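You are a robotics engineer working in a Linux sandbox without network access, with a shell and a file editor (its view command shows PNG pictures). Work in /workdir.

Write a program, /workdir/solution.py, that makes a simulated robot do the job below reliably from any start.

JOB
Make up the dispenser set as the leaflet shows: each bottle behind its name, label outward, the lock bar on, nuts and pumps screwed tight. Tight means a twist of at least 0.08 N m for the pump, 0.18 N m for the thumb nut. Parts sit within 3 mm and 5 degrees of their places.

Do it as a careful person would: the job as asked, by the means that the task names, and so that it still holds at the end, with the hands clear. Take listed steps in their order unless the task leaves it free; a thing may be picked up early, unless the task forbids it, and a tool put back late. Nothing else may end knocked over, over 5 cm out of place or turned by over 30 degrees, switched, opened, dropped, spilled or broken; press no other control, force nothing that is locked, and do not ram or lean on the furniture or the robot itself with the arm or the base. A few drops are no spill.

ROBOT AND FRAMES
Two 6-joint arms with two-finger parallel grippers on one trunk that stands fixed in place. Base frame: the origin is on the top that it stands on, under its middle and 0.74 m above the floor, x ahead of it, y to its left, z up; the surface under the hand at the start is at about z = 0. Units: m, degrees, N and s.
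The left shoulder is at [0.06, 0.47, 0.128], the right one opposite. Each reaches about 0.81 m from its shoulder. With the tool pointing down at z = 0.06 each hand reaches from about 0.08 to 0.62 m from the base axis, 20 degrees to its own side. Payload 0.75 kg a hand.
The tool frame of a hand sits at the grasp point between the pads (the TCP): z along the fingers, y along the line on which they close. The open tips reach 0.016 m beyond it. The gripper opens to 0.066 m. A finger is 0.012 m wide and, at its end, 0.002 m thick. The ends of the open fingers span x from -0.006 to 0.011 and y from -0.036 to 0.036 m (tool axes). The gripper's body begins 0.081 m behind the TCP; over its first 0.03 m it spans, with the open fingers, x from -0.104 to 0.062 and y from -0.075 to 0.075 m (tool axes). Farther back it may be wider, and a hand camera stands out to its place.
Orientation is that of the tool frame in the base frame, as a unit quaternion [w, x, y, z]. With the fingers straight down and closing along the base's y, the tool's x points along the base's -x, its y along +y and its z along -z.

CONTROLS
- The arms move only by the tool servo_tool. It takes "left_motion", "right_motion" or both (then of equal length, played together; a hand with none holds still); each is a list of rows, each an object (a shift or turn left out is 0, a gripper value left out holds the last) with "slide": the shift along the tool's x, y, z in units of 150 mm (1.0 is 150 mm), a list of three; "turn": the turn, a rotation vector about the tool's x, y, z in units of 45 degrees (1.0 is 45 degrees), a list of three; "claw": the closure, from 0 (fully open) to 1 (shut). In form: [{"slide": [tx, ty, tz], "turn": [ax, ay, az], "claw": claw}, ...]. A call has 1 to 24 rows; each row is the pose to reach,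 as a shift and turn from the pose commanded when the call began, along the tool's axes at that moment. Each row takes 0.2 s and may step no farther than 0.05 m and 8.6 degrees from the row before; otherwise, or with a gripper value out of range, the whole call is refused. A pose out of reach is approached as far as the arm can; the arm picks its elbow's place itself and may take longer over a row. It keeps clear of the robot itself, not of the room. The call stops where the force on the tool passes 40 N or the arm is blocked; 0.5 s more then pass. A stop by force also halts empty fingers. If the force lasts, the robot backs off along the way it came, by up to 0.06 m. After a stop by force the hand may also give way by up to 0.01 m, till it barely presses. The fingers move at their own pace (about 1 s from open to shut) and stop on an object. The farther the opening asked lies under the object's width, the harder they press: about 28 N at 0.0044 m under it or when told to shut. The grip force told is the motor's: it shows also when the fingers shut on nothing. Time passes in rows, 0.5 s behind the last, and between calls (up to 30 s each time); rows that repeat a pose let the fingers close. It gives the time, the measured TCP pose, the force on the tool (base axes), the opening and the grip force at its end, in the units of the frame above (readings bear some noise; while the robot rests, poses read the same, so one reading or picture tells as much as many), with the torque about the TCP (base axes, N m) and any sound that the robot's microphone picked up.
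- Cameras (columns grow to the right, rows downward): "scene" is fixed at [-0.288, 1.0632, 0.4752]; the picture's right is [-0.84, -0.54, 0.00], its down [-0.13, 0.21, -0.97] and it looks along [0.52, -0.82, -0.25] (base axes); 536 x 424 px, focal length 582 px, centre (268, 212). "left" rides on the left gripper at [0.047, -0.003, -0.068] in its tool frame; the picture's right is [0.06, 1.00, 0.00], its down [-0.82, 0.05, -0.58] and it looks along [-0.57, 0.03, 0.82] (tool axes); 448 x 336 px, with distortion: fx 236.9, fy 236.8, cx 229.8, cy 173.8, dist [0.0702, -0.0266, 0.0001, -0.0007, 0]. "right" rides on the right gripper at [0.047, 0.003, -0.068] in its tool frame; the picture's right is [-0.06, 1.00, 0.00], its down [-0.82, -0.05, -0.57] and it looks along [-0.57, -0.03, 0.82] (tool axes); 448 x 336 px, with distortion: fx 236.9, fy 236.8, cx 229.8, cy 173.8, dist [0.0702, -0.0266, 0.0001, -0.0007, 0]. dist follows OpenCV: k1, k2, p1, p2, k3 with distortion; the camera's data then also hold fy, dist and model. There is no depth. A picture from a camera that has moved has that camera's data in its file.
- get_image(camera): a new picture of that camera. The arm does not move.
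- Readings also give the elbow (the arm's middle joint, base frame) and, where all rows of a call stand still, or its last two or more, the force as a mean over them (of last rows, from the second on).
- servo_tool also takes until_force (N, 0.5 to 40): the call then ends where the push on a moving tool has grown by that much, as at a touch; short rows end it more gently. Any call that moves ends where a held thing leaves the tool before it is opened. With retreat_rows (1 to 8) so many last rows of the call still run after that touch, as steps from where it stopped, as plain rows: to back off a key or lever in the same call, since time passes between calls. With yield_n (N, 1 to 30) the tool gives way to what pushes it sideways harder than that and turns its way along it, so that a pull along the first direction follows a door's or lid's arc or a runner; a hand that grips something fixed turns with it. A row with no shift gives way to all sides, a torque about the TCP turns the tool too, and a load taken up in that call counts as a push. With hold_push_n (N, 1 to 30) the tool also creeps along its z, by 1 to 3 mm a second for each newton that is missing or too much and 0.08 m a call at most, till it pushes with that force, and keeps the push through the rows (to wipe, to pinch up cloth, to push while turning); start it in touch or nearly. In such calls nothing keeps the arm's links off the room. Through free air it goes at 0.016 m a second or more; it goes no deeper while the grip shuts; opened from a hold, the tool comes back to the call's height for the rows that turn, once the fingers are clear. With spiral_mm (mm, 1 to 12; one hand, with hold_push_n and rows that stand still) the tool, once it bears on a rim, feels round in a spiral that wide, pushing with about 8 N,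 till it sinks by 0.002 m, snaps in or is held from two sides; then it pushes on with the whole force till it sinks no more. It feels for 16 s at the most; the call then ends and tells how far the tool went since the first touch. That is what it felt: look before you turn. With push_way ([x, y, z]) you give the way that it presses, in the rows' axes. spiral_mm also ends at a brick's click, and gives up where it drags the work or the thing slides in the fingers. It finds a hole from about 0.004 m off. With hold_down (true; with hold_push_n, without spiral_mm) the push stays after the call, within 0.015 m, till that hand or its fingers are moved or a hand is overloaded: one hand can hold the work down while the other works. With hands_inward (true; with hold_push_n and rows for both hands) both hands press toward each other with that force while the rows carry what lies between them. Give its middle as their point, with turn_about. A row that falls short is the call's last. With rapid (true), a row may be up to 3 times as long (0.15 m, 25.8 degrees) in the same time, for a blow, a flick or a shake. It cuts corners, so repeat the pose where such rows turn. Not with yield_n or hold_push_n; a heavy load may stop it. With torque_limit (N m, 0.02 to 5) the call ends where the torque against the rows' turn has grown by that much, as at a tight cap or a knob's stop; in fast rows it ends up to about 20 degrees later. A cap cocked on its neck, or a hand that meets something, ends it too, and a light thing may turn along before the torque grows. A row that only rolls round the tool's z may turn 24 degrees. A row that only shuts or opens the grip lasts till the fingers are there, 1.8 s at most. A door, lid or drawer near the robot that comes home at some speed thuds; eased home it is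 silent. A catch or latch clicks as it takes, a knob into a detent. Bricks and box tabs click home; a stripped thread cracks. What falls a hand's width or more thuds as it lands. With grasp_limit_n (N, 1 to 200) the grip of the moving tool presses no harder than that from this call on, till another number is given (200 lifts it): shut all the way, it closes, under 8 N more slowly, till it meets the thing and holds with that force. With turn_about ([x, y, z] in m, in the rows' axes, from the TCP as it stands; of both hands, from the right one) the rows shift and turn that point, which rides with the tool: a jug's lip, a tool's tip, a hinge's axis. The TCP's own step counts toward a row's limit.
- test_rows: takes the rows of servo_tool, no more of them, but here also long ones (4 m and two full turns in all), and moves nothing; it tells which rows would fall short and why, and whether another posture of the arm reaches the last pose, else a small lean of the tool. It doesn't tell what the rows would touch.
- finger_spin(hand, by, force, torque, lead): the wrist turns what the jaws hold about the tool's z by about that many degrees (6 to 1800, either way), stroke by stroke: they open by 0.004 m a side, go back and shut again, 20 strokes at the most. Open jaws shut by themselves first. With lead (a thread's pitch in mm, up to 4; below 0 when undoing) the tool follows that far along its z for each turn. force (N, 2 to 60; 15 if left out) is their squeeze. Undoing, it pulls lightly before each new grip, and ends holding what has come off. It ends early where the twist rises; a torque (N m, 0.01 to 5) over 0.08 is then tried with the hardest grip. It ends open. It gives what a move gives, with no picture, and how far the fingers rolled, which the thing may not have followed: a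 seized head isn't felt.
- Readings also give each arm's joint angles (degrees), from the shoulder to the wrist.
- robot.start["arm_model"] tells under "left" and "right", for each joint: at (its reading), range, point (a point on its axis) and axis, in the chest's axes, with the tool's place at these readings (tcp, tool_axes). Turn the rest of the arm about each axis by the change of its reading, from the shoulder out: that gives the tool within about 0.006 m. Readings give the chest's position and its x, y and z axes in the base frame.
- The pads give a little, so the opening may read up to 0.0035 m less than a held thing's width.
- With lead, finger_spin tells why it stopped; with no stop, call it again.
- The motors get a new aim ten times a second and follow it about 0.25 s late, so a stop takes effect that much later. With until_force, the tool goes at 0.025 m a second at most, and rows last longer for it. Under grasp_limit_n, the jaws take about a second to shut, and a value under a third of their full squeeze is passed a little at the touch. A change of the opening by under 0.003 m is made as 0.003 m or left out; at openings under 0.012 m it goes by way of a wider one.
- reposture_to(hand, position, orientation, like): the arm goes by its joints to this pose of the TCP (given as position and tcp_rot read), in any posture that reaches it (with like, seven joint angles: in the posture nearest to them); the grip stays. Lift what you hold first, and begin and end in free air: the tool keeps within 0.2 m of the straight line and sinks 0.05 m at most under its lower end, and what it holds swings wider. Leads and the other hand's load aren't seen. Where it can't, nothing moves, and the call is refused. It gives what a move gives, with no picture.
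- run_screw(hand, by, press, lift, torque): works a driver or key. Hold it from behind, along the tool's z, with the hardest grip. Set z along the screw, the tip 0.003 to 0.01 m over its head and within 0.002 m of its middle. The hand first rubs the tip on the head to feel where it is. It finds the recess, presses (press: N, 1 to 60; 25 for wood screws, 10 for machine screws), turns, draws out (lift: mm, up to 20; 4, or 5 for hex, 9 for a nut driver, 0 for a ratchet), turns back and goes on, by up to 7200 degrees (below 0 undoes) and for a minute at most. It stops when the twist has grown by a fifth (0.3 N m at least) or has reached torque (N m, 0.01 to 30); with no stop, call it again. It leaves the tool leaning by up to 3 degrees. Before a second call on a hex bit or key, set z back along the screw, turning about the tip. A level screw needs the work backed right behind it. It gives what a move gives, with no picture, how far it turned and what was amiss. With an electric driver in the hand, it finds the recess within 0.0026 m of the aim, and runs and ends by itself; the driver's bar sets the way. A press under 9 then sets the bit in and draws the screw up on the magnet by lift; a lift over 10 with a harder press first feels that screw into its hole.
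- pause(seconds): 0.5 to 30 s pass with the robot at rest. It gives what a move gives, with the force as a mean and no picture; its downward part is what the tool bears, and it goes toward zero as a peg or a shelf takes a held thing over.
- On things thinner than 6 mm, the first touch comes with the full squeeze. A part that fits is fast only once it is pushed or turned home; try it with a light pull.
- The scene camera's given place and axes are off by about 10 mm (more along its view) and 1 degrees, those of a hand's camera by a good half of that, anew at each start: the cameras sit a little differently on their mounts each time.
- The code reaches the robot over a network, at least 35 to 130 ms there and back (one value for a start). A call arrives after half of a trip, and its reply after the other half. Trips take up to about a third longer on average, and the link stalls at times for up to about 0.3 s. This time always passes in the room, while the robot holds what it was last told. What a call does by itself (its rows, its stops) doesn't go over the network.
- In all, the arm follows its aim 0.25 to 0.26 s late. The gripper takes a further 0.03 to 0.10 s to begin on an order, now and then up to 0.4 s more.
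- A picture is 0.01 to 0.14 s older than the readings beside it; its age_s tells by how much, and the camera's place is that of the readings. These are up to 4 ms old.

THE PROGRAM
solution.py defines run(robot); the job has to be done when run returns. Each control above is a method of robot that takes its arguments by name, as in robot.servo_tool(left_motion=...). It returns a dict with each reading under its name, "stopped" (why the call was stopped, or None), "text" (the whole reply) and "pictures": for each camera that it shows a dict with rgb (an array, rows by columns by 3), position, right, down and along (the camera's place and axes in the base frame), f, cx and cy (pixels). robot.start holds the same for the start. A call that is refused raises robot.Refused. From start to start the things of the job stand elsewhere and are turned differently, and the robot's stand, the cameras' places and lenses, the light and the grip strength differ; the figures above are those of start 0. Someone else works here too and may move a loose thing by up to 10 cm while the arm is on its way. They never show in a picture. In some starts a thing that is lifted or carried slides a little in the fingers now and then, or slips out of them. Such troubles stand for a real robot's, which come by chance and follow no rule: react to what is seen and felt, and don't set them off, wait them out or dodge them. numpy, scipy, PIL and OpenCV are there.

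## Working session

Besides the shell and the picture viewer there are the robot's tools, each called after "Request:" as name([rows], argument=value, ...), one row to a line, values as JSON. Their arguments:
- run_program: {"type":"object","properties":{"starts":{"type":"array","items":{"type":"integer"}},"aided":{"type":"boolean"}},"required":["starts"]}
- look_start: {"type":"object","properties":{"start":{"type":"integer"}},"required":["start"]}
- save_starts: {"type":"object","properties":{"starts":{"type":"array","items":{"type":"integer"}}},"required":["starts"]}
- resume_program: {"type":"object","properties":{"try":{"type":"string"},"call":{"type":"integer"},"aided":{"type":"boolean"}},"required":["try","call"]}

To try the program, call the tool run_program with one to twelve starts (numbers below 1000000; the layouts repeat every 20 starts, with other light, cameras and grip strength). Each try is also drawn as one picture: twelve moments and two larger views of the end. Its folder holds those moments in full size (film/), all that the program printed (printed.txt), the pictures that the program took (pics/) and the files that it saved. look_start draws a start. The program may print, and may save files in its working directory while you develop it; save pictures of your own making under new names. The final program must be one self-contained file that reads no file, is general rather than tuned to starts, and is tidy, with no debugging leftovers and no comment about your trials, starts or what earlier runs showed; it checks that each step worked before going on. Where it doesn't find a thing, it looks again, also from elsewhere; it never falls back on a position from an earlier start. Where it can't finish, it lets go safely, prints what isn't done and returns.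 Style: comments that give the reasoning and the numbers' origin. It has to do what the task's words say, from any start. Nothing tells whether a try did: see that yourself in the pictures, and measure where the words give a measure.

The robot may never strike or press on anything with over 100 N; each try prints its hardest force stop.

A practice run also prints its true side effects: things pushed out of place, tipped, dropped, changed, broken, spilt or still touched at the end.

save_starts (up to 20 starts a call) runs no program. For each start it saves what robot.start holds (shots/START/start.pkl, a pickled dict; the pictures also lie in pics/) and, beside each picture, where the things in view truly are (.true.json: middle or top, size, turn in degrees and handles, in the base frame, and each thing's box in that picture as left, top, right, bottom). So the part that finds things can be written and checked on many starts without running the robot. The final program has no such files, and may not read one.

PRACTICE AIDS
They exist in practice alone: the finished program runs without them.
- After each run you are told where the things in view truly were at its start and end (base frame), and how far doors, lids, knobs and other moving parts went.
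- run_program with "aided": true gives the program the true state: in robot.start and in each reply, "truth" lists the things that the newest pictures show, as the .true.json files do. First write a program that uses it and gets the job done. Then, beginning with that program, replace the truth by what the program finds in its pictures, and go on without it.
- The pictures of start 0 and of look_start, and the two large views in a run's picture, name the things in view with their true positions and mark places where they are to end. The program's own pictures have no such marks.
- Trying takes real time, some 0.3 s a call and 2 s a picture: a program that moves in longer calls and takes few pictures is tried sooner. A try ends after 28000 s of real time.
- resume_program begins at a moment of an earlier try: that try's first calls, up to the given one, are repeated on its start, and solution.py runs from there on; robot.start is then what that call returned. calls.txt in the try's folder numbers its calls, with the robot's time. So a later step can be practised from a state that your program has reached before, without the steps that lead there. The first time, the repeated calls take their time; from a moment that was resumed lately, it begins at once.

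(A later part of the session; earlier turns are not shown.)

```bash
cd /workdir && cat dev/s90_nuts.py dev/s95_job.py
```

```text
# ---------------------------------------------------------------- nuts and pumps

class Thread:
    """How a part screws on (mm). It rests at rim over its place when it misses the
    thread's end, and at start when it has dropped onto the thread."""

    def __init__(self, lead, start, rim, tight):
        self.lead, self.start, self.rim = mm(lead, start, rim)
        self.tight = tight                          # N m, as the task asks
        self.turn = 2 * np.pi * start / lead        # from start to tight


THREADS = {NUT: Thread(lead=1, start=6, rim=12, tight=0.18),
           PUMP: Thread(lead=4, start=8, rim=NECK_RIM / MM, tight=0.08)}
PUMP_SEAT = 120.5 * MM  # the collar's foot when it is tight, over the stand's foot
PUMP_TOP = 39.5 * MM    # the head's top, over the collar's foot
# Grips on the roll's axis. A nut carried by its upper 8 mm stays upright when it is
# pushed from below; turning is done with the tips 5 mm over the part's foot.
CARRY_GRIP = mm(0, 0, 26)
TURN_GRIP = mm(0, 0, 21)
TWIST_NOISE = 0.06      # N m; three times the scatter of the torque readings
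SLIDING = 0.145         # N m; about what a weak grip passes on while its pads slide


class ScrewWork(BarWork):
    """Putting nuts and pumps on their threads, and screwing them tight."""

    def drops_on(self, arm):
        """Tell whether the held part is seen to drop onto its thread. There is under 1 mm of play,
        less than the arm can aim, so the part is set on the rim and feels its way round."""
        thing, thread = arm.held, THREADS[arm.held.kind]
        arm.go(self.hand_for(arm, thing.goal, thread.rim + 20 * MM), pace=0.005)
        arm.settle(self.hand_for(arm, thing.goal, thread.rim + 20 * MM), 3 * MM, height=4 * MM)
        self.measure(arm)
        arm.settle(self.hand_for(arm, thing.goal, thread.rim + 8 * MM), 1 * MM, [thing.at[:3, 3]], 5)
        arm.go(self.hand_for(arm, thing.goal, thread.rim), pace=0.002)
        if length(self.measure(arm)[0, :2]) > 3.5 * MM:
            return False
        # A harder push than 2 N would tip the part between the fingertips.
        arm.call("servo_tool", **{arm.side + "_motion": [{}] * 4}, hold_push_n=2, spiral_mm=3)
        self.measure(arm)       # a part that has tipped takes two looks to follow
        off = self.measure(arm)[0]
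        dropped = off[2] < (thread.start + thread.rim) / 2
        return dropped and length(off[:2]) < 6 * MM and tilt_of(thing.pose) < 12 * DEG

    def caught(self, arm):
        """Lift a held part off its thread if it is near it, and tell whether it is held back.
        A slight turn makes it catch, and a long pull would lift the whole set. So it is
        first turned back, and the soft arm is then asked for 0.025 m only."""
        if arm.held.kind not in THREADS or length(self.astray(arm.held)[0]) > 0.025:
            return False
        arm.relax()
        arm.roll(float(np.clip(-ROLL - arm.rolled, -30 * DEG, 0)), 6 * DEG)
        level = arm.pose[2, 3]
        arm.go(arm.aloft(arm.pose, level + 0.025), pace=0.003)
        note("caught", name=arm.held.name, rose=(arm.pose[2, 3] - level) / MM)  #DEV
        return arm.pose[2, 3] < level + 0.015       # friction and sag take up to 0.008 m

    def hang_on(self, arm):
        """Get the held part onto its thread, and let go."""
        for attempt in range(4):
            if self.caught(arm):
                return self.leave_on_thread(arm)
            if attempt:
                self.measure(arm)
                if tilt_of(DOWN @ arm.held.at) > 6 * DEG:       # it has tipped, and needs a new grip
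                    break
            if self.drops_on(arm):
                return self.leave_on_thread(arm)
        raise Trouble(f"the {arm.held.name} does not go onto its thread")

    def leave_on_thread(self, arm):
        """Let go of a part at the start of its thread."""
        thing = arm.held
        arm.relax()
        arm.set_fingers(thing.kind.opening)
        arm.held, thing.turned = None, 0.0
        self.on_thread(thing, yaw_of(thing.pose))

    def check_thread(self, thing):
        """A part that is found standing on its thread may be caught there. So it is to be
        screwed on as it stands, unless just that has failed."""
        off, upright_now = self.astray(thing)[0], tilt_of(thing.pose) < 10 * DEG
        dropped = length(off[:2]) < 5 * MM and abs(off[2]) < THREADS[thing.kind].rim - 2 * MM
        if dropped and upright_now and not thing.spun:
            thing.turned = 0.0
            self.on_thread(thing, yaw_of(thing.pose))
            note("standing on thread", name=thing.name)  #DEV
        thing.spun = False

    def miss(self, thing):
        """Give up on a part that does not show. For half a turn it can still come off its thread."""
        if thing.turned is not None and thing.turned < np.pi:
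            thing.turned = None
        raise Trouble(f"the {thing.name} does not show as it was seen")

    def on_thread(self, thing, yaw):
        """Note the part as upright, with this yaw, and as high as its turns put it."""
        thread = THREADS[thing.kind]
        to_go = thread.start * max(0, 1 - thing.turned / thread.turn)
        height = (self.stand.pose @ thing.goal)[2, 3] + to_go
        at = inverse(self.stand.pose) @ upright(*thing.pose[:2, 3], height, yaw)
        thing.put(self.stand, at, spread_of(1, (0.5, 0.5, 3)))

    def rise_over(self, arm, pump):
        """Lift the open fingers clear of the nozzle, which they would turn back with them."""
        T = arm.eased(raised(arm.pose, pump.pose[2, 3] + PUMP_TOP + 0.03))     # the tips 0.014 m over it
        arm.go(T, pace=0.012)
        arm.settle(T, 8 * MM, height=5 * MM)

    def turn_back(self, arm, thing, low):
        """Turn the open hand back about the part, as far as the angle low allows."""
        if thing.kind is NUT:
            return arm.roll(low - arm.rolled)
        # The nozzle has to lie between the fingers, one way or the other.
        heading = heading_of(-arm.pose[:3, 0])
        turn = low + (arm.rolled + heading - heading_of(thing.pose[:3, 1]) - low) % np.pi - arm.rolled
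        self.rise_over(arm, thing)
        arm.roll(turn)
        arm.go(hand_pose(thing.pose[:3, 3] + TURN_GRIP + 5 * MM * UP, heading - turn), pace=0.008)

    def centre_on(self, arm, thing, point=(0, 0, 0)):
        """Centre this point of the hand on the part by eye, and shut the fingers."""
        thing.loosen(spread_of((2, 2, 1), 0))   # what counts here is its place from the hand
        self.track(arm.view(), thing, 0.4)
        T = hand_pose(thing.pose[:3, 3] + TURN_GRIP, heading_of(-arm.pose[:3, 0])) @ pose(-np.array(point))
        arm.settle(T, 1.2 * MM, tries=5, height=2 * MM)
        arm.slacken()
        self.grasp(arm, thing)

    def turn_on(self, arm, thing, angle, pace, **options):
        """Turn the gripped part. The hand goes down with the thread, or it would draw a bottle up.
        Tells the twist beyond the joint's friction at the end, and whether the turn was stopped."""
        before = arm.rolled
        reply = arm.roll(angle, pace, THREADS[thing.kind].lead * angle / (2 * np.pi), **options)
        thing.turned += arm.rolled - before
        self.on_thread(thing, yaw_of(thing.pose) - (arm.rolled - before))
        note("stroke", by=(arm.rolled - before) / DEG, total=thing.turned / DEG, torque=reply[arm.side + "_wrist_torque"][2], opening=arm.opening)  #DEV
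        return reply[arm.side + "_wrist_torque"][2] - np.median(arm.idle), reply["stopped"]

    def stroke(self, arm, thing, high):
        """Turn up to the angle high, and tell whether the twist rose on the way. A stop comes
        a row or two late, so the last 60 degrees go slowly."""
        thread = THREADS[thing.kind]
        while high - arm.rolled > 15 * DEG:
            fast = thread.turn - 60 * DEG - thing.turned
            angle, pace = (fast, 12 * DEG) if fast > 15 * DEG else (65 * DEG, 3 * DEG)
            angle = min(angle, high - arm.rolled)
            twist, stopped = self.turn_on(arm, thing, angle, pace, torque_limit=0.07)
            if stopped or twist > TWIST_NOISE:
                return True
            arm.idle.append(twist + np.median(arm.idle))
        return False

    def tighten(self, arm, thing):
        """Turn on in steps of 3 degrees, and tell the highest twist. It goes on to twice what
        is asked, or till the pads have slid for 9 degrees: sliding, they roll off the part."""
        tight, twists = THREADS[thing.kind].tight, [0.0]
        self.centre_on(arm, thing, PADS)
        while len(twists) < 12 and max(twists) < 2 * tight and sum(np.array(twists) > SLIDING) < 4:
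            twists.append(self.turn_on(arm, thing, 3 * DEG, 3 * DEG)[0])
        note("tighten", twists=np.array(twists), friction=float(np.median(arm.idle)))  #DEV
        arm.set_fingers(thing.kind.opening)
        return max(twists)

    def screw(self, arm, thing):
        """Run the part down its thread stroke by stroke, and tighten it."""
        thread, peaks = THREADS[thing.kind], []
        low, high = arm.roll_range()
        high -= 35 * DEG        # kept in hand for tightening
        note("range", low=low / DEG, high=high / DEG)  #DEV
        for _ in range(40):
            if thing.turned > 1.5 * thread.turn or len(peaks) == 6:
                break
            self.turn_back(arm, thing, low)
            self.centre_on(arm, thing)
            risen = self.stroke(arm, thing, high)
            self.stand.loosen(NUDGE)
            if risen and thing.turned < 0.75 * thread.turn:     # too soon: it may have jammed askew
                self.turn_on(arm, thing, max(low - arm.rolled, -thing.turned - 45 * DEG), 12 * DEG)
                thing.turned, risen = max(0, thing.turned), False
                peaks.append(0)
            arm.set_fingers(thing.kind.opening)
            if risen:
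                peaks.append(self.tighten(arm, thing))
                # A twist that is only just enough has to be read in three grips.
                if peaks[-1] > thread.tight + TWIST_NOISE or sum(np.array(peaks) > thread.tight) == 3:
                    note("screwed", total=thing.turned / DEG)  #DEV
                    thing.goal = upright(*thing.goal[:3, 3], yaw_of(thing.at))
                    self.join(thing)
                    return self.withdraw(arm)
        if not 0 < thing.turned <= 1.5 * thread.turn:       # it is not on its thread
            thing.turned, thing.spun = None, True
        raise Trouble(f"the {thing.name} does not get tight")

    def return_to(self, thing):
        """Come back to a part that is already on its thread, with the hand that is nearer to it."""
        arm = min(self.arms, key=lambda arm: arm.overreach(hand_pose(thing.pose[:3, 3] + TURN_GRIP, 0)))
        heading = self.outward(arm, thing.middle)
        if thing.kind is PUMP:
            heading += wrap(heading_of(thing.pose[:3, 1]) - heading, np.pi)
        T = hand_pose(thing.pose[:3, 3] + TURN_GRIP, heading)
        self.travel(arm, arm.eased(raised(T, self.ceiling(arm))), thing.kind.opening)
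        view = arm.view()
        if not self.track_stand(view, GLIMPSE) or not self.track(view, thing, 0.4):
            self.miss(thing)
        arm.go(hand_pose(thing.pose[:3, 3] + TURN_GRIP + 5 * MM * UP, heading), pace=0.008)
        return arm

    def set_nut(self, nut, end):
        """Screw a nut onto the stud at this end, or go on with one that is already on it."""
        arm = self.left
        if nut.turned is None:
            nut.goal = pose((end, 0, BAR_SEAT + BAR_THICKNESS))
            self.locate(arm, nut, self.nuts)
            self.check_thread(nut)
        if nut.turned is None:
            outward = self.outward(arm, nut.middle) - yaw_of(nut.pose)
            grips = [hand_pose(CARRY_GRIP, outward + turn) for turn in sorted(wrap(HEADINGS), key=abs)]
            self.take(nut, [arm], grips)
            # It is put on with the camera looking across the stand, which then shows on both sides.
            across = wrap(yaw_of(self.stand.pose), np.pi) - 90 * DEG - yaw_of(self.stand.pose)
            nut.goal = upright(*nut.goal[:3, 3], across - heading_of(-nut.at[0, :3]))
            self.travel(arm, self.hand_for(arm, nut.goal, 0.04))
            self.measure(arm)
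            self.hang_on(arm)
        else:
            arm = self.return_to(nut)
        self.screw(arm, nut)

    def find_nozzle(self, view, pump):
        """Turn the pump's frame to where the picture shows all three edges of its nozzle.
        Those score over 0.8; the nozzle's shadow, or its mirror image in the bar, under 0.7."""
        def clearness(at):
            edges = [view.visible_edges(edge, at, 1.5)[1:] for edge in NOZZLE]
            if any(len(pixels) < 3 for pixels, _, _ in edges):
                return 0.0
            return np.prod([view.steps(*edge, 2)[1].max(1).mean() for edge in edges])

        turns, now = np.arange(0, 360, 4) * DEG, pump.seen_from(view.arm.camera)
        scores = np.array([clearness(now @ upright(0, 0, 0, turn)) for turn in turns])
        best = turns[scores.argmax()]
        rival = scores[np.abs(wrap(turns - best)) > 20 * DEG].max()
        note("nozzle", turn=best / DEG, best=float(scores.max()), other=float(rival))  #DEV
        if scores.max() < max(0.75, 1.15 * rival):
            return False
        pump.turn(best)
        pump.loosen(spread_of(0, (0, 0, 4)))
        return True

    def aim_nozzle(self, pump):
        """Look straight down on a standing pump, which shows where its nozzle points."""
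        for heading in (0, 90, -60):
            view = self.peer(carry(pump.pose, mm(0, 0, 30)), heading * DEG, 0.14, -10 * DEG)
            if view is None:
                continue
            if pump.turned is not None:
                self.track_stand(view, GLIMPSE)
                self.on_thread(pump, yaw_of(pump.pose))
            pump.loosen(spread_of((3, 3, 4), (0.5, 0.5, 3)))
            if self.track(view, pump, 0.4) and self.find_nozzle(view, pump):
                self.track(view, pump)
                return
        self.miss(pump)

    def feed_tube(self, arm, goal):
        """Lower the held pump's tube through the neck, whose bore leaves it 5 mm of play."""
        pump = arm.held

        def at(height):     # of the collar over the neck
            return self.hand_for(arm, goal, NECK_RIM + height, (0, 0, -min(height, TUBE)))

        self.travel(arm, at(TUBE + 0.02))
        if tilt_of(DOWN @ pump.at) > 10 * DEG:      # the collar may then hide the tube from this hand
            self.watch(arm)
        for _ in range(4):
            self.measure(arm)
            arm.settle(at(TUBE + 0.011), 1.5 * MM, [carry(pump.at, (0, 0, -TUBE))])
            self.measure(arm)
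            off = carry(pump.seen_from(self.stand), (0, 0, -TUBE)) - goal[:3, 3]
            if length(off[:2]) < 2.5 * MM:
                return arm.go(at(TUBE), at(0.06), at(0.04), pace=0.005)
        raise Trouble("the pump's tube cannot be brought over the neck")

    def set_down(self, arm, at):
        """A pump cannot stand on the top, but it can be left in its bottle's neck."""
        pump = arm.held
        if pump.kind is not PUMP or length(at[:3, 3] - carry(self.stand.pose, pump.goal[:3, 3])) > 0.05:
            return super().set_down(arm, at)
        goal = upright(*pump.goal[:3, 3], yaw_of(at) - yaw_of(self.stand.pose))
        self.feed_tube(arm, goal)
        self.measure(arm)
        arm.go(self.hand_for(arm, goal, NECK_RIM), pace=0.004)
        if (np.abs(self.measure(arm)[0]) > mm(8, 8, 22)).any():
            raise Trouble("the pump's tube has missed the neck")
        self.open_hand(arm, None, PUMP.opening)

    def set_pump(self, pump, bottle):
        """Screw a pump onto this bottle, or go on with one that is already on it."""
        arm = self.right
        if pump.turned is None:
            # Its thread has two whole turns, so put on facing front it ends about as in the leaflet.
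            pump.goal = pose((bottle.goal[0, 3], 0, PUMP_SEAT))
            self.locate(arm, pump, [self.rack, *self.pumps])
            self.check_thread(pump)
        if tilt_of(pump.pose) < 20 * DEG:
            self.aim_nozzle(pump)
        if pump.turned is None:
            in_neck = (np.abs(self.astray(pump)[0]) < mm(10, 10, 25)).all()
            grips = [hand_pose(TURN_GRIP, h * DEG) for h in (90, -90)]
            grips.sort(key=lambda grip: (self.stand.pose @ pump.goal @ grip)[1, 0])
            for yaw in (0, 20, -20):    # the wrist's roll may end just short of facing front
                pump.goal = upright(*pump.goal[:3, 3], yaw * DEG)
                if any(self.serves(arm, pump, grip) for grip in grips):
                    break
            self.take(pump, [arm], grips, 0.02 if in_neck else TUBE + 0.01, [self.stand.pose @ pump.goal])
            if not in_neck:
                self.feed_tube(arm, pump.goal)
            self.hang_on(arm)
        else:
            arm = self.return_to(pump)
        self.screw(arm, pump)


# ---------------------------------------------------------------- the job

class Job(ScrewWork):
    """The steps in their order, and what is done when one of them fails."""

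    def raise_hands(self):
        """Note what has been lost, let go of what is fixed, and go up."""
        for arm in self.arms:
            if arm.held or arm.squeeze > 5:
                arm.relax()
            if arm.held and arm.opening < arm.grasp - 4 * MM:
                arm.held.attach(None, 0)
                arm.held.known, arm.held = False, None
            if arm.held and self.caught(arm):
                self.leave_on_thread(arm)
            if arm.squeeze > 5 and not arm.held:
                arm.set_fingers(min(GAPE, arm.opening + 14 * MM))
            if arm.pose[2, 3] < self.ceiling(arm) - 0.015:
                self.withdraw(arm)

    def recover(self):
        """After a trouble: see where the stand is by now, and get both hands free."""
        self.raise_hands()
        if self.stand.known:
            self.survey_stand(self.right if self.left.held else self.left, self.stand.middle, 1)
        for arm in self.arms:
            if arm.held:
                self.put_away(arm)
        # The hands can lean to make up for 0.01 m of reach. Under the bar, the posts cannot be taken.
        begun = self.bottles[0].goal is not None
        if begun and not self.bar.placed and self.spare_reach(self.stand.pose) < -0.01:
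            self.bring_stand()

    def persist(self, step, *details):
        """Do a step, and try it again as long as that may help."""
        for attempt in range(10):
            try:
                if attempt:
                    self.recover()
                return step(*details)
            except Trouble as trouble:
                note("TROUBLE", text=str(trouble))  #DEV
                problem = trouble
        raise problem

    def place_stand(self):
        """Both hands look at the stand from three sides, which also gives their joints' zeros."""
        for arm in self.arms:
            self.survey_stand(arm, self.stand.middle if self.stand.known else MIDDLE, 3)
        self.bring_stand()

    def stand_back(self):
        """End with both hands empty and clear of the set."""
        self.raise_hands()
        for arm in self.arms:
            if arm.held:
                self.put_away(arm)
            if not arm.parked:
                self.park(arm)

    def steps(self):
        """The leaflet's steps in their order: what each is about, its method, and the arguments."""
        for arm in self.arms:
            yield f"finding the {arm.side} camera", self.calibrate, arm
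        yield "bringing the stand within reach", self.place_stand
        yield "reading the names", self.read_names
        for bottle in self.bottles:
            yield f"the {bottle.name}", self.set_bottle, bottle
        yield "the lock bar", self.set_bar
        for nut, end, which in zip(self.nuts, (-POST, POST), ("first", "second")):
            yield f"the {which} thumb nut", self.set_nut, nut, end
        for pump, bottle in zip(self.pumps, self.bottles):
            yield f"the pump of the {bottle.name}", self.set_pump, pump, bottle


def run(robot):
    """Do the steps as far as they can be done, and clear the hands in any case."""
    job = Job(robot)
    steps = list(job.steps())
    try:
        while steps:
            job.persist(*steps[0][1:])
            note("DONE", step=steps[0][0])  #DEV
            steps.pop(0)
        print("The dispenser set is made up.")
    except Trouble as trouble:
        print(f"Gave up, as {trouble}. Not done: {', '.join(step[0] for step in steps)}.")
    try:
        job.persist(job.stand_back)
    except Trouble as trouble:
        print(f"The hands are not clear, as {trouble}.")
```

```bash
cd /workdir && cat dev/s50_arm.py
```

```text
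# ---------------------------------------------------------------- arms

JOINTS = [0, 1, 3, 4, 5, 6]     # the third of the seven listed joints is fixed
SLIDE, TURN = 0.15, 45 * DEG    # the units of a row
GAPE = 66 * MM
ROLL = 160 * DEG                # how far the last joint is turned either way, of 175 degrees
DOWN = pose(turn=(0, np.pi, 0))
PADS = mm(2.5, 0, 0)            # the line midway between the fingertips, in the tool's frame
PINCH = mm(2.5, 0, 12)          # the point on it at which they bear
# The corners of the fingertips, and those of the gripper's body, rail and camera.
TIPS = mm(*itertools.product((-2.5, 7.5), (-1, 1), (16,)))
CORNERS = mm(*itertools.product((-110, 35), (-28, 28), (-88,)),
             *itertools.product((-16, 16), (-77, 77), (-79,)), (68, 0, -83), (63, 0, -72))
WRIST = (0, 0, -0.2)            # where the last three axes meet, in the tool's frame
# Upper arm and forearm span 0.604 m when straight; the arm still tracks well at 0.599.
STRETCH = 0.598
# A wall stands 0.08 m beyond the right shoulder, and elbow and wrist are 0.07 m wide.
ELBOW_LIMIT = -0.497
# Friction leaves a joint short of its aim, whichever way it came. The figures are 0.7 of
# that play, since too much allowance would make a correction overshoot.
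PLAY = np.array([0.1, 0.38, 0.38, 0.1, 0.1, 0.35]) * DEG
# How far each joint gives under a load, per N m.
GIVE = np.array([0, 1.0, 0.5, 1.5, 1.5, 0]) * DEG
# How far the aims of shoulder and elbow lie off per N m that their motors strain.
STRAIN = np.array([0, 0.53, 0.53, 0, 0, 0]) * DEG
# What joint zeros alone leave unexplained of the hand's true pose.
WANDER = spread_of((1.5, 1.5, 2.0), 0.3)


def hand_pose(position, heading, lean=0.0):
    """Fingers down, the camera looking toward heading, the tips leant that way."""
    return upright(*position, heading) @ pose(turn=(0, -lean, 0)) @ DOWN


def lean_of(T):
    """How far the fingers are from pointing straight down."""
    return np.pi - tilt_of(T)


def shifted(T, shift):
    return pose(shift) @ T


def raised(T, height):
    """The pose moved straight up to this height, if it is lower."""
    return shifted(T, UP * max(0, height - T[2, 3]))


def fingers(opening):
    """The outline of both fingers in the tool's frame, as the hand's camera sees it."""
    rows = []
    for s in (-1, 1):
        def at(x, y, z):
            return mm(x, 0, z) + (0, s * (opening / 2 + y * MM), 0)
        rows += [stroke(at(7.35, 0, 16), at(-2.35, 0, 16), (0, s, 0)),
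                 stroke(at(7.35, 2, 16), at(13.7, 16.1, -16), (-1, 0, 0)),
                 stroke(at(-2.35, 0, 16), at(-15.2, 3.5, -20), (0, s, 0))]
    return Group([Mark(np.vstack(rows), (0, 0, -1))])


def finger_hulls(opening):
    """Points whose hull takes in a finger, with 1 mm to spare, for each finger."""
    hull = mm((6.2, -0.8, 17), (6.2, 4, 17), (-4.6, -0.8, 17), (-4.6, 4, 17), (14.5, -0.8, -24),
              (14.5, 22, -24), (-19, 3, -24), (-19, 22, -24), (17, -0.8, -38), (17, 50, -30),
              (-35, 3, -60), (-35, 50, -60)) + (0, opening / 2, 0)
    return hull, hull * (1, -1, 1)


def hand_clearance(points, opening):
    """About how near these points (tool frame) come to the hand, whose outline is
    as the other hand's camera shows it."""
    x, y, z = points[:, 0], np.abs(points[:, 1]), points[:, 2]
    back = np.clip(16 * MM - z, 0, 66 * MM)     # the fingers thicken behind their tips
    out = y - opening / 2
    finger = np.max([z - 16 * MM, 0.95 * (x - 7.5 * MM - 0.33 * back), 0.95 * (-2.5 * MM - 0.37 * back - x),
                     0.09 * back - out, 0.9 * (out - 2 * MM - 0.44 * back)], axis=0)
    rail = np.max([z + 79 * MM, np.abs(x) - 16 * MM, y - 77 * MM], axis=0)
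    body = np.max([z + 88 * MM, x - 35 * MM, -110 * MM - x, y - 28 * MM], axis=0)
    camera = np.linalg.norm(points - mm(52, 0, -83), axis=1) - 16 * MM
    return np.min([finger, rail, body, camera], initial=1.0)


class Joints(Frame):
    """The tool's frame as the joints place it; its errors are the joints' zeros."""

    def __init__(self, belief, model, chest):
        # The hand is read 2 to 6 degrees wrong, most of which lies in the wrist's light joints.
        super().__init__(belief, spread=np.diag((np.array([2, 0.7, 0.7, 4, 2, 2.5]) * DEG) ** 2))
        self.zeros = np.zeros(6)
        self.model_angles = np.array(model["at"])[JOINTS] * DEG
        self.limits = np.array(model["range"])[JOINTS] * DEG
        self.limits[4, 0] = 12 * DEG    # with a straight wrist, small moves would spin the forearm
        self.points = np.array(model["point"])[JOINTS] + chest
        self.axes = [unit(model["axis"][j]) for j in JOINTS]
        turn = Rotation.from_matrix(np.array(model["tool_axes"]).T).as_rotvec()
        self.model_tool = pose(np.array(model["tcp"]) + chest, turn)
        self.shoulder = self.points[1]
        self.angles = self.model_angles

    @property
    def sense(self):
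        """Whether the last joint counts with (1) or against (-1) a turn about the tool's z."""
        return np.sign(self.axes[5] @ self.model_tool[:3, 2])

    def forward(self, angles):
        """The tool's pose, its motion (in its axes) with each joint, and the joints' places."""
        T, axes, points = np.eye(4), np.empty((6, 3)), np.empty((6, 3))
        for j, angle in enumerate(angles - self.model_angles):
            axes[j], points[j] = T[:3, :3] @ self.axes[j], carry(T, self.points[j])
            step = pose(turn=self.axes[j] * angle)
            step[:3, 3] = self.points[j] - step[:3, :3] @ self.points[j]
            T = T @ step
        T = T @ self.model_tool
        back = T[:3, :3].T
        return T, np.vstack([back @ np.cross(axes, T[:3, 3] - points).T, back @ axes.T]), points

    def rightmost(self, angles):
        """The least y of elbow and wrist."""
        return self.forward(angles)[2][2:5, 1].min()

    def guess(self, T):
        """Angles to solve from: elbow up, the waist facing the wrist, the roll about right."""
        def bearings(T):
            return np.array([heading_of(carry(T, WRIST) - self.shoulder), heading_of(T[:3, 0])])

        swing, turn = bearings(T) - bearings(self.model_tool)
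        waist = self.model_angles[0] + self.axes[0][2] * swing
        roll = self.model_angles[5] + self.axes[5][2] * (turn - swing)
        return np.array([waist, 0.3, 1.2, 0, 1.6, roll])

    def backward(self, T, angles):
        """The angles nearest to these that bring the tool to T, or None."""
        for _ in range(25):
            now, J, _ = self.forward(angles)
            error = six(inverse(now) @ T)
            if np.abs(error).max() < 1e-5:
                return angles
            step = np.linalg.solve(J.T @ J + 1e-6 * np.eye(6), J.T @ error)
            angles = angles + step / max(1, np.abs(step).max() / 0.5)
        return None

    def local(self):
        return self.forward(self.angles + self.zeros)[:2]

    def correct(self, change):
        self.zeros = self.zeros + change


class Arm:
    """One arm, moved to true poses: joint zeros, sag and play are allowed for."""

    def __init__(self, robot, side, belief):
        self.robot, self.side, start = robot, side, robot.start
        self.sign = 1 if side == "left" else -1
        self.joints = Joints(belief, start["arm_model"][side], np.array(start["chest position"]))
        self.hand = Frame(belief, self.joints, spread=WANDER)
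        self.take(start)
        self.read_then = self.read()
        self.told_mount = inverse(self.read_then) @ View(start["pictures"][side]).told
        # The camera sits about 5 mm and half a degree off its given place.
        self.camera = Frame(belief, self.hand, self.told_mount, spread_of(4.5, 0.4))
        self.fingers = Frame(belief, self.hand, spread=spread_of(0.5, 0.1))
        self.aim = self.joints.angles       # the angles last commanded
        self.adrift = False                 # whether those are only guessed
        self.sag = np.zeros(6)              # how far from its aim each joint rests, load aside
        self.held = None
        self.grasp = 0.0                    # the opening with which that was taken
        self.refuges = []                   # where to put it down if a step fails
        self.idle = [0.11, 0.11]            # N m that the last joint reads when it turns freely

    def take(self, reply):
        """Keep this arm's readings from a reply."""
        w, x, y, z = reply[self.side + "_tcp_rot"]
        T = pose(reply[self.side + "_position"], Rotation.from_quat([x, y, z, w]).as_rotvec())
        self.joints.angles = np.array(reply[self.side + "_joint angles"])[JOINTS] * DEG
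        self.refine(T)
        self.opening = reply[self.side + "_opening"]
        self.squeeze = reply[self.side + "_finger_force"]
        self.force = np.array(reply[self.side + "_wrist_force"])

    def refine(self, T):
        """A read pose is finer than the joint readings, which come in 0.1 degrees."""
        angles = self.joints.backward(T, self.joints.angles)
        if angles is not None:
            self.joints.angles = angles

    def read(self):
        return self.joints.forward(self.joints.angles)[0]

    @property
    def pose(self):
        return self.hand.pose

    @property
    def parked(self):
        """Whether the hand is far enough to its own side to leave the stand to the other."""
        return self.sign * self.pose[1, 3] > 0.28

    def overreach(self, T):
        """How far the wrist would be beyond the arm's stretch."""
        return length(carry(T, WRIST) - self.joints.shoulder) - STRETCH

    def solve(self, T):
        """The readings at which the hand truly is at T, or None if it cannot get there."""
        if self.overreach(T) > 0:
            return None
        T = T @ inverse(self.hand.at)
        angles = self.joints.backward(T, self.joints.guess(T))
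        if angles is None:
            return None
        angles = wrap(angles - self.joints.zeros)
        low, high = self.joints.limits.T
        if (angles < low + 3 * DEG).any() or (angles > high - 3 * DEG).any():
            return None
        return angles if self.joints.rightmost(angles) > ELBOW_LIMIT else None

    def eased(self, T, pivot=(0, 0, 0)):
        """T, leant about a point (tool axes) just enough to bring it within reach."""
        pivot = carry(T, pivot)
        axis = unit(np.cross(pivot - self.joints.shoulder, UP))
        for lean in np.arange(0, 31, 0.5) * DEG:
            leant = pose(pivot, axis * lean) @ pose(-pivot) @ T
            if self.overreach(leant) <= 0:
                return leant
        return T

    def outwards(self, T):
        """T and poses ever farther from the shoulder, for which the elbow folds back less."""
        out = unit((T[:3, 3] - self.joints.shoulder) * (1, 1, 0))
        return (shifted(T, way * out) for way in np.arange(0, 0.1, 0.004))

    def aloft(self, T, height, pivot=(0, 0, 0)):
        """A pose in reach that is at least so high, and as nearly over T as can be."""
        T = self.eased(raised(T, height), pivot)
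        return next((P for P in self.outwards(T) if self.solve(P) is not None), T)

    def skirting(self, T, angles, limit):
        """A pose on the way (near these angles), moved out till the elbow keeps to a limit."""
        for P in self.outwards(T):
            angles = self.joints.backward(P, angles)
            if angles is None or self.joints.rightmost(angles) > limit - 1 * MM:
                return P
        return T

    def hanging(self, angles):
        """How far the aim has to lie beyond these angles for the joints to rest at them."""
        T, J, _ = self.joints.forward(angles)
        return self.sag + GIVE * (self.held.kind.weight if self.held else 0) * (T[2, :3] @ J[:3])

    def call(self, control, **options):
        """Run a control and keep its readings. Rows count from the commanded pose, and
        after a stop or a row that fell short that is no longer known."""
        try:
            reply = getattr(self.robot, control)(**options)
        except self.robot.Refused as refusal:
            self.aim, self.adrift = self.joints.angles + self.hanging(self.joints.angles), True
            raise Trouble(f"the robot refused a move: {refusal}")
        self.take(reply)
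        reply["halted"] = reply["stopped"] or next((key for key in reply if "out of reach" in key), None)
        if reply["halted"] or "hold_push_n" in options:
            self.aim, self.adrift = self.joints.angles + self.hanging(self.joints.angles), True
        return reply

    def relax(self):
        """Take the strain off the arm by aiming, in absolute terms, at where it is."""
        before, aim = self.aim, self.joints.angles + self.hanging(self.joints.angles)
        T = self.joints.forward(aim)[0]
        x, y, z, w = Rotation.from_matrix(T[:3, :3]).as_quat().tolist()
        try:
            reply = self.call("reposture_to", hand=self.side, position=T[:3, 3].tolist(),
                              orientation=[w, x, y, z], like=np.insert(aim / DEG, 2, 0).tolist())
            if not reply["halted"]:
                self.aim, self.adrift = aim, False
        except Trouble:     # refused, so the same has to be done by rows
            a = self.joints.forward(before)[0]
            self.aim = before
            self.play_rows([a @ unsix(s * six(inverse(a) @ T)) for s in (0.25, 0.5, 0.75, 1)], aim)

    def slacken(self):
        """In free air, shift the aim till the motors no longer strain against the joints' friction.
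        They do so with up to 10 N, which would creep the stand along when the hand turns on it."""
        T, J, _ = self.joints.forward(self.joints.angles)
        force = self.force @ T[:3, :3]
        aim = self.aim + STRAIN * (np.r_[force, np.cross(WRIST, force)] @ J)
        was = self.force, self.pose  #DEV
        self.play_rows([self.joints.forward(aim)[0]], aim)
        note("slacken", before=was[0], after=self.force, moved=((self.pose - was[1])[:3, 3] / MM).round(1))  #DEV

    def play_rows(self, poses, aim, opening=None, **options):
        """Command these read poses, the last of which has the angles aim."""
        start = self.joints.forward(self.aim)[0]
        for first in range(0, len(poses), 24):
            rows, turn = [], np.zeros(3)
            for T in poses[first:first + 24]:
                step = six(inverse(start) @ T)
                # Past half a turn the rotation vector has to go on, not flip.
                if step[3:] @ turn < 0 and length(turn) > 2:
                    step[3:] *= 1 - 2 * np.pi / length(step[3:])
                turn = step[3:]
                rows.append({"slide": (step[:3] / SLIDE).tolist(), "turn": (turn / TURN).tolist()})
                if opening is not None:
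                    rows[-1]["claw"] = float(np.clip(1 - opening / GAPE, 0, 1))
            self.aim, start = aim, T
            reply = self.call("servo_tool", **{self.side + "_motion": rows}, **options)
            if reply["halted"]:
                break
        return reply

    def leg(self, start, end, pace):
        """Read poses from one set of angles to another, in a straight line if the wall allows."""
        # Turning as the joints would takes the wrist the way round that it can go.
        blend = [self.joints.forward(start + s * (end - start))[0] for s in np.linspace(0, 1, 7)]
        turn = 6 * max(length(six(inverse(a) @ b)[3:]) for a, b in zip(blend, blend[1:]))
        way = blend[-1][:3, 3] - blend[0][:3, 3]
        limit = min(ELBOW_LIMIT, self.joints.rightmost(start), self.joints.rightmost(end))
        fewest = int(max(length(way) / pace, turn / (8 * DEG))) + 1     # a row may turn 8.6 degrees
        for count in range(fewest, 4 * fewest + 1, fewest):
            poses = blend[:1]
            for s in np.arange(1, count + 1) / count:
                angles = start + s * (end - start)
                T = self.joints.forward(angles)[0]
                T[:3, 3] = blend[0][:3, 3] + s * way
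                poses.append(self.skirting(T, angles, limit))
            if all(length((b - a)[:3, 3]) < 0.045 for a, b in zip(poses, poses[1:])):
                break
        return poses[1:]

    def go(self, *targets, opening=None, pace=None):
        """Move in straight lines through these true poses."""
        pace = pace or (0.022 if self.held else 0.035)      # m a row, of 0.05 allowed
        if self.adrift:
            self.relax()
        # What has been learnt of the sag holds only nearby.
        self.sag *= np.exp(-length(targets[-1][:3, 3] - self.pose[:3, 3]) / 0.5)
        poses, aim, before = [], self.aim, self.joints.angles
        for T in targets:
            angles = self.solve(T)
            if angles is None:
                note("unreachable", T=T)  #DEV
                raise Trouble(f"the {self.side} hand cannot reach {T[:3, 3].round(3)}")
            new_aim = angles + self.hanging(angles) + PLAY * np.clip((angles - before) / (0.1 * DEG), -1, 1)
            poses += self.leg(aim, new_aim, pace)
            aim, before = new_aim, angles
        was = self.joints.angles  #DEV
        reply = self.play_rows(poses + poses[-1:], aim, opening)    # a still row to come to rest
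        note("go", side=self.side, T=targets[-1], at=self.pose, stopped=reply["halted"], arm=self, before=was)  #DEV
        if reply["halted"]:
            raise Trouble(f"the {self.side} arm was stopped: {reply['halted'][:80]}")

    def settle(self, T, within=1.5 * MM, points=((0, 0, 0),), tries=6, height=2.5 * MM):
        """Correct in free air till these points (tool axes) are within so much of where T
        puts them, sideways and in height. The joints stick and slip by 0.2 degrees,
        so this takes a few goes; it tells whether it got there."""
        for attempt in range(tries + 1):
            off = carry(self.pose, points) - carry(T, points)
            if np.linalg.norm(off[:, :2], axis=1).max() < within and abs(off[:, 2].mean()) < height:
                return True
            if attempt == tries:
                return False
            self.go(T)
            if self.pose[2, 3] > T[2, 3] + 0.01:    # in free air the hand never rests so high
                raise Trouble(f"something is in the way of the {self.side} hand")
            self.sag += 0.6 * np.clip(self.solve(T) - self.joints.angles, -DEG, DEG)

    def stir(self, radii, sink, twist=0.0):
        """Circle three times about the commanded pose, the radius going from one value to
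        the other, while sinking by so much; twist is a rocking about the upright."""
        start, s = self.joints.forward(self.aim)[0], np.arange(1, 23) / 22
        radius = np.interp(s, (0, 0.1, 0.95, 1), (0, *radii, 0))
        ways = np.c_[radius * np.cos(6 * np.pi * s), radius * np.sin(6 * np.pi * s), -sink * s]
        rocking = twist * np.sin(10 * np.pi * s)
        poses = [shifted(start @ pose(turn=(0, 0, rock)), way) for rock, way in zip(rocking, ways)]
        reply = self.play_rows(poses + poses[-1:], self.joints.backward(poses[-1], self.aim))
        if reply["halted"]:
            raise Trouble(f"the {self.side} arm was stopped: {reply['halted'][:80]}")

    @property
    def rolled(self):
        """The last joint's angle, counted the way that a screw is done up."""
        return self.joints.sense * self.joints.angles[5]

    def roll(self, angle, pace=23 * DEG, press=0.0, **options):
        """Turn the last joint by so much, at pace a row as far as 22 rows allow, the hand
        first aiming deeper by press."""
        if self.adrift:
            self.relax()
        count = min(int(abs(angle) / pace) + 1, 22)
        turns = [angle * min(k / count, 1) for k in range(0 if press else 1, count + 2)]
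        rows = [{"slide": [0, 0, press / SLIDE], "turn": [0, 0, float(turn / TURN)]} for turn in turns]
        self.aim = self.joints.backward(self.joints.forward(self.aim)[0] @ pose((0, 0, press)), self.aim)
        self.aim[5] += self.joints.sense * angle
        return self.call("servo_tool", **{self.side + "_motion": rows}, **options)

    def roll_range(self):
        """Between which angles the hand can roll where it is; the mast may be in the way."""
        ends = []
        for end in (-ROLL, ROLL):
            turns = np.linspace(0, end - self.rolled, 25)
            rows = [{"turn": [0, 0, float(turn / TURN)]} for turn in turns[1:]]
            short = re.search(r"rows? (\d+)", self.robot.test_rows(**{self.side + "_motion": rows})["text"])
            ends.append(self.rolled + turns[max(int(short[1]) - 3, 0) if short else -1])
        return ends

    def set_fingers(self, opening):
        """Open or shut the fingers, and wait for them."""
        self.play_rows([self.joints.forward(self.aim)[0]], self.aim, opening)

    def view(self, picture=None):
        """A picture from the hand's camera, the fingers masked."""
        view = View(picture or self.robot.get_image(camera=self.side)["pictures"][self.side])
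        self.refine(view.told @ inverse(self.told_mount))
        # The wander is alike in poses within about 0.2 m and 140 degrees of each other.
        moved = six(inverse(self.read_then) @ self.read())
        apart = length(moved[:3]) ** 2 / 0.2 ** 2 + length(moved[3:]) ** 2 / 2.5 ** 2
        self.hand.fade(np.exp(-apart / 2 - 0.005), WANDER)
        self.read_then = self.read()
        view.arm, view.pose = self, self.camera.pose
        view.whole = view.free.copy()
        for hull in finger_hulls(self.opening):
            view.cover(carry(inverse(self.camera.at), hull))
        note("view", view=view)  #DEV
        return view
```

```bash
cd /workdir && cat dev/devlog.py | head -150; ls runs | tail -40; grep -n -A4 "gripped" runs/075_start247/dev.txt | head -60 | cut -c1-260
```

```text
# ================================================================ DEV ONLY
import pickle, time, os
class _Dev:
    views=[]; log=[]; scene=None; calls=0; replies=[]; truth={}; lines=[]
def _f(v,k=1): return '['+' '.join('%.1f'%(x*k) for x in np.ravel(v))+']'
def _p(T): return '%s yaw %.1f tilt %.1f'%(_f(T[:3,3],1000),yaw_of(T)/DEG,min(tilt_of(T),np.pi-tilt_of(T))/DEG)
def say(*a): _Dev.lines.append('%3d '%_Dev.calls+' '.join(str(x) for x in a))
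def _flush(view):
    if getattr(view,'drawn',None) is None: return
    s=2; im=cv2.resize(((view.rgb[:,:,::-1]/255.)**.7*255).astype(np.uint8),None,fx=s,fy=s,interpolation=cv2.INTER_CUBIC)
    for i,(px,col,text) in enumerate(view.drawn):
        for p in px: cv2.circle(im,tuple(np.rint(((p+.5)*s-.5)*16).astype(int)),18,col,-1,cv2.LINE_AA,4)
        cv2.putText(im,text,(4,im.shape[0]-8-24*i),0,.7,col,2)
    cv2.putText(im,str(view.call)+' '+view.arm.side,(4,24),0,.8,(0,255,255),2)
    cv2.imwrite('v%03d.jpg'%view.call,im,[1,88])
def note(what,**k):
    if what=='try': return
    if what=='scene': _Dev.scene=k['scene']
    elif what=='view':
        for v in _Dev.views: _flush(v)
        v=k['view']; v.drawn=[]; v.call=_Dev.calls or (0 if v.arm.side=='left' else 999); _Dev.views=[v]
    elif what=='fit':
        v,f=k['view'],k['fit']
        if f is None: say('  ',k['name'],'NOT FOUND'); v.drawn.append(([],(0,0,255),k['name']+' none')); return
        free=v.free
        if k['name']=='fingers': v.free=v.whole
        px=v.visible_edges(k['shape'],f.at)[1]; v.free=free
        text='%s r%.2f m%.2f n%d c%.2f s%.0f'%(k['name'],getattr(f,'rating',f.match),f.match,f.count,getattr(f,'share',0),getattr(f,'surprise',0))
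        v.drawn.append((px,((0,255,0),(255,255,0),(255,0,255))[len(v.drawn)%3] if k['ok'] else (0,0,255),text))
        t=k.get('thing'); extra=''
        if t is not None:
            extra=_p(v.pose@f.at) if t.parent is None or t.parent not in (v.arm.hand,) else 'in hand '+_f(six(DOWN@v.arm.camera.at@f.at)/[MM,MM,MM,DEG,DEG,DEG])
        say('  ',v.arm.side[0],'OK ' if k['ok'] else 'BAD',text,extra)
        _Dev.log.append(dict(call=v.call,name=k['name'],side=v.arm.side,at=f.at,info=f.info,ok=k['ok'],angles=v.arm.joints.angles.copy(),opening=v.arm.opening,mount=v.arm.camera.at.copy(),match=f.match,
            held=v.arm.held.name if v.arm.held else None,zeros=v.arm.joints.zeros.copy(),world=None if t is None else t.pose,inhand=t is not None and t.parent is v.arm.hand,placed=t is not None and t.parent is _Dev.scene.stand))
    elif what=='examine':
        t=k['thing']; say('   examine',t.name,_p(t.pose),' '.join('r%.2f/v%.1f'%(f.rating,f.shown)+('/t%.1f,%d'%f.tube if hasattr(f,'tube') else '') for f in k['fits']))
        if k['fits']: v,f=k['views'][0],k['fits'][0]; v.drawn.append((v.visible_edges(f.shape,f.at)[1],(0,255,0) if f.rating>.48 else (0,0,255),'%s r%.2f'%(t.name,f.rating)))
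    elif what=='go':
        d=k['at'][:3,3]-k['T'][:3,3]; r=_Dev.replies[-1][2]
        say(k['side'][0],'go',_f(k['T'][:3,3],1000),'hd %.0f lean %.0f'%(heading_of(-k['T'][:3,0])/DEG,180-tilt_of(k['T'])/DEG),'off',_f(d,1000),_f(six(k['at']@inverse(k['T']))[3:]/DEG),'F',_f(r[k['side']+'_wrist_force']),'lag',_f((k['arm'].aim-k['arm'].joints.angles)/DEG),'mv',_f((k['arm'].joints.angles-k['before'])/DEG),k['stopped'] or '')
    else: say(what,{a:(_p(b) if getattr(b,'shape',0)==(4,4) else np.round(b,4).tolist() if isinstance(b,(np.ndarray,float)) else b) for a,b in k.items()})
class _Recorder:
    def __init__(s,robot): s._r=robot; s.start=robot.start; s.Refused=robot.Refused; _Dev.replies.append(('start',{},s._strip(robot.start)))
    def _strip(s,r):
        r=dict(r); r['pictures']={c:{a:b for a,b in p.items() if a!='rgb'} for c,p in (r.get('pictures') or {}).items()}; return r
    def __getattr__(s,name):
        def call(**k):
            _Dev.calls+=1
            try: r=getattr(s._r,name)(**k)
            except s.Refused as e:
                _Dev.replies.append((name,k,str(e))); say('REFUSED',name,str(e)[:300]); raise
            _Dev.replies.append((name,k,s._strip(r)))
            if name not in('get_image',) and (name!='servo_tool' or len(k)>1 or r['stopped']):
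                t=r['text']; own=[l for l in t.split('\n') if not l.startswith(('left_','right_','chest','time_s','left joints','right joints'))]
                say('CALL',name,{a:b for a,b in k.items() if 'motion' not in a},'t',r.get('time_s'),' | '.join(own)[:600])
            return r
        return call
_run=run
def run(robot):
    t0=time.time()
    try: _run(_Recorder(robot))
    except BaseException:
        import traceback; say(traceback.format_exc()); raise
    finally:
        for v in _Dev.views: _flush(v)
        if _Dev.scene:
            for a in _Dev.scene.arms: say(a.side,'zeros',_f(a.joints.zeros/DEG),'mount',_f((a.camera.at-a.told_mount)[:3,3],1000),'sag',_f(a.sag/DEG))
            for t in _Dev.scene.things:
                if t.known: say(t.name,_p(t.pose))
        say('real',round(time.time()-t0),'cpu',round(time.process_time()))
        open('dev.txt','w').write('\n'.join(_Dev.lines)+'\n'); pickle.dump(dict(replies=_Dev.replies,log=_Dev.log),open('log.pkl','wb'))
060_start250
061_start241
062_start241
063_start241
064_start241
065_start242
066_start242
067_start241
068_start241
069_start242
070_start241
071_start241
072_start1261
072_start1262
072_start1263
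072_start251
072_start252
072_start253
072_start254
072_start255
072_start256
072_start257
072_start259
072_start278
073_start253
073_start257
074_start241
074_start246
074_start250
074_start253
074_start255
074_start257
075_start241
075_start243
075_start246
075_start247
075_start250
075_start253
075_start255
075_start257
69: 58 gripped {'opening': 0.0476, 'squeeze': 30.8}
70- 59 l go [361.4 346.7 128.6] hd 5 lean 0 off [-0.7 0.0 1.4] [-0.1 -0.1 -0.1] F [-1.2 0.3 -6.0] lag [-0.1 -1.6 -1.1 0.0 -0.0 -0.0] mv [-0.0 -2.6 -3.5 0.1 5.9 -0.1] 
71- 60 hold {'steady': 0.4995, 'slid': 0.4971}
72- 60    l OK  shampoo bottle r0.50 m0.51 n274 c0.00 s0 in hand [-3.1 -0.7 -92.6 -0.4 -0.0 -90.8]
73- 62 l go [283.5 6.4 164.8] hd -78 lean 0 off [0.6 0.2 -2.6] [0.2 0.1 0.3] F [5.4 -9.5 -0.6] lag [0.0 -2.1 -0.3 0.1 0.1 -0.1] mv [42.1 37.2 -60.2 -0.4 23.6 -40.7] 
--
148:107 gripped {'opening': 0.0476, 'squeeze': 30.6}
149-108 l go [460.9 354.3 129.1] hd 4 lean 0 off [-0.6 -0.0 3.3] [-0.1 -0.3 0.0] F [1.1 0.6 -5.2] lag [-0.1 -1.9 -1.2 0.0 0.1 -0.1] mv [0.0 -2.2 -3.5 0.0 5.3 0.0] 
150-109 hold {'steady': 0.4777, 'slid': 0.4783}
151-109    l OK  conditioner bottle r0.48 m0.48 n274 c0.00 s0 in hand [-2.9 -0.8 -93.0 -0.7 -0.1 -89.6]
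152-111 l go [218.0 -5.6 165.1] hd -80 lean 1 off [-0.1 0.9 -3.1] [0.5 0.1 -0.1] F [2.8 -9.4 -0.9] lag [-0.0 -2.2 -0.3 0.1 -0.2 0.4] mv [55.7 17.2 -32.4 -0.6 16.1 -28.5] 
--
216:148 gripped {'opening': 0.0476, 'squeeze': 31.1}
217-149 l go [260.4 340.1 129.1] hd 5 lean 0 off [-0.3 -0.0 1.2] [0.1 -0.1 -0.1] F [-0.1 0.9 -5.7] lag [-0.0 -1.0 -1.1 0.1 -0.1 -0.1] mv [0.1 -2.7 -4.1 -0.1 6.8 0.0] 
218-150 hold {'steady': 0.4631, 'slid': 0.4164}
219-150    l OK  body wash bottle r0.46 m0.47 n271 c0.00 s2 in hand [-2.7 -1.8 -94.8 -1.2 -0.3 -89.5]
220-152 l go [152.5 -17.1 166.7] hd -80 lean 1 off [0.1 0.4 -5.2] [0.8 0.1 0.1] F [2.7 -11.5 -0.7] lag [0.0 -2.2 -0.2 0.1 -0.3 0.3] mv [46.6 48.2 -67.7 -1.0 19.8 -37.9] 
--
287:191 gripped {'opening': 0.0429, 'squeeze': 30.5}
288-192 r go [347.7 -242.2 67.7] hd 174 lean 0 off [-1.5 -0.9 -0.9] [-0.2 0.2 0.2] F [-0.2 -0.6 -4.0] lag [-0.1 -1.3 -1.1 0.2 0.2 -0.0] mv [0.1 -3.1 -2.1 -0.1 5.4 -0.1] 
289-193 hold {'steady': 0.7218, 'slid': 0.7206}
290-193    r OK  lock bar r0.72 m0.73 n338 c0.00 s0 in hand [-36.1 0.2 -13.9 1.0 0.1 -0.3]
291-194 r go [180.3 -10.6 172.4] hd -169 lean 1 off [0.2 -1.3 -2.9] [-0.3 0.2 -0.3] F [-1.9 -8.3 -2.2] lag [0.2 -0.3 -1.2 0.1 0.4 0.1] mv [36.7 13.6 -41.0 0.6 26.3 20.7] 
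--
356:232 gripped {'opening': 0.025, 'squeeze': 31.1}
357-233 l go [416.5 263.2 63.5] hd -30 lean 1 off [-1.2 0.4 -1.4] [0.1 0.2 -0.1] F [-0.3 -0.9 -4.1] lag [-0.2 -1.7 -1.0 -0.1 0.1 0.1] mv [0.0 -2.6 -2.1 -0.0 5.0 -0.0] 
358-234 hold {'steady': 0.7056, 'slid': 0.7109}
359-234    l OK  thumb nut r0.71 m0.74 n87 c0.00 s1 in hand [-1.0 0.2 -25.8 0.6 1.1 29.6]
360-235 l go [335.2 18.5 182.6] hd -79 lean 1 off [-0.8 0.4 -5.3] [0.8 0.5 0.0] F [-2.4 4.7 -1.5] lag [-0.0 -0.9 -0.6 0.1 -0.2 -0.4] mv [28.4 20.5 -56.5 0.3 35.0 -20.7] 
--
432:272 gripped {'opening': 0.0244, 'squeeze': 30.6}
433-273 CALL servo_tool {'torque_limit': 0.07} t 416.6 
434-273 stroke {'by': 284.5748, 'total': 284.5748, 'torque': 0.07, 'opening': 0.0244}
435-276    l OK  thumb nut r0.69 m0.71 n136 c0.00 s2 [337.0 19.9 121.5] yaw 26.0 tilt 0.8
436-277 l go [336.9 19.8 142.7] hd 98 lean 0 off [-1.2 -1.0 -1.1] [0.2 -0.0 -0.3] F [5.9 -8.4 1.4] lag [-0.2 -2.1 -0.1 0.1 -0.0 -0.2] mv [0.2 -0.4 0.7 -0.4 -0.5 -0.1] 
--
440:281 gripped {'opening': 0.025, 'squeeze': 30.7}
441-282 CALL servo_tool {'torque_limit': 0.07} t 432.6 
442-282 stroke {'by': 283.5369, 'total': 568.1117, 'torque': 0.12, 'opening': 0.025}
443-285    l OK  thumb nut r0.74 m0.77 n138 c0.00 s2 [336.8 22.4 120.9] yaw 102.6 tilt 0.7
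444-286 l go [336.7 22.2 141.9] hd 98 lean 0 off [-0.9 -0.2 -0.6] [-0.0 -0.0 0.3] F [5.6 -10.0 1.7] lag [-0.2 -2.0 -0.4 0.1 0.1 -0.3] mv [0.1 -1.0 1.5 -0.0 -1.2 0.4] 
--
446:288 gripped {'opening': 0.0244, 'squeeze': 31.2}
447-289 CALL servo_tool {'torque_limit': 0.07} t 445.6 
448-289 stroke {'by': 283.7426, 'total': 851.8544, 'torque': 0.12, 'opening': 0.0244}
449-292    l OK  thumb nut r0.69 m0.71 n135 c0.00 s1 [336.6 22.1 120.1] yaw 178.9 tilt 0.7
450-293 slacken {'before': [0.6, -0.4, 0.4], 'after': [-0.8, 2.0, -1.1], 'moved': [-1.1, 0.4, 0.2]}
451:294 gripped {'opening': 0.025, 'squeeze': 31.5}
452-295 CALL servo_tool {'torque_limit': 0.07} t 459.8 
453-295 stroke {'by': 284.0144, 'total': 1135.8688, 'torque': 0.1, 'opening': 0.025}
454-298    l OK  thumb nut r0.74 m0.76 n136 c0.00 s2 [336.5 22.0 119.4] yaw -105.2 tilt 0.7
455-299 slacken {'before': [-0.1, 0.6, -1.9], 'after': [-2.4, 4.1, -0.7], 'moved': [-0.6, -0.2, 0.2]}
456:300 gripped {'opening': 0.0244, 'squeeze': 30.6}
457-301 CALL servo_tool {'torque_limit': 0.07} t 474.6 
458-301 stroke {'by': 283.7581, 'total': 1419.6269, 'torque': 0.1, 'opening': 0.0244}
459-304    l OK  thumb nut r0.73 m0.75 n140 c0.00 s2 [336.5 21.7 118.7] yaw -29.0 tilt 0.7
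460-305 l go [336.5 21.8 139.7] hd 99 lean 0 off [-1.2 -0.3 -0.2] [0.0 0.2 0.2] F [3.3 -4.1 -0.8] lag [-0.2 -2.0 -0.7 -0.2 -0.1 -0.3] mv [0.1 -0.3 -0.1 -0.1 -0.3 0.3] 
--
463:308 gripped {'opening': 0.025, 'squeeze': 31.4}
464-309 CALL servo_tool {'torque_limit': 0.07} t 488.4 
```

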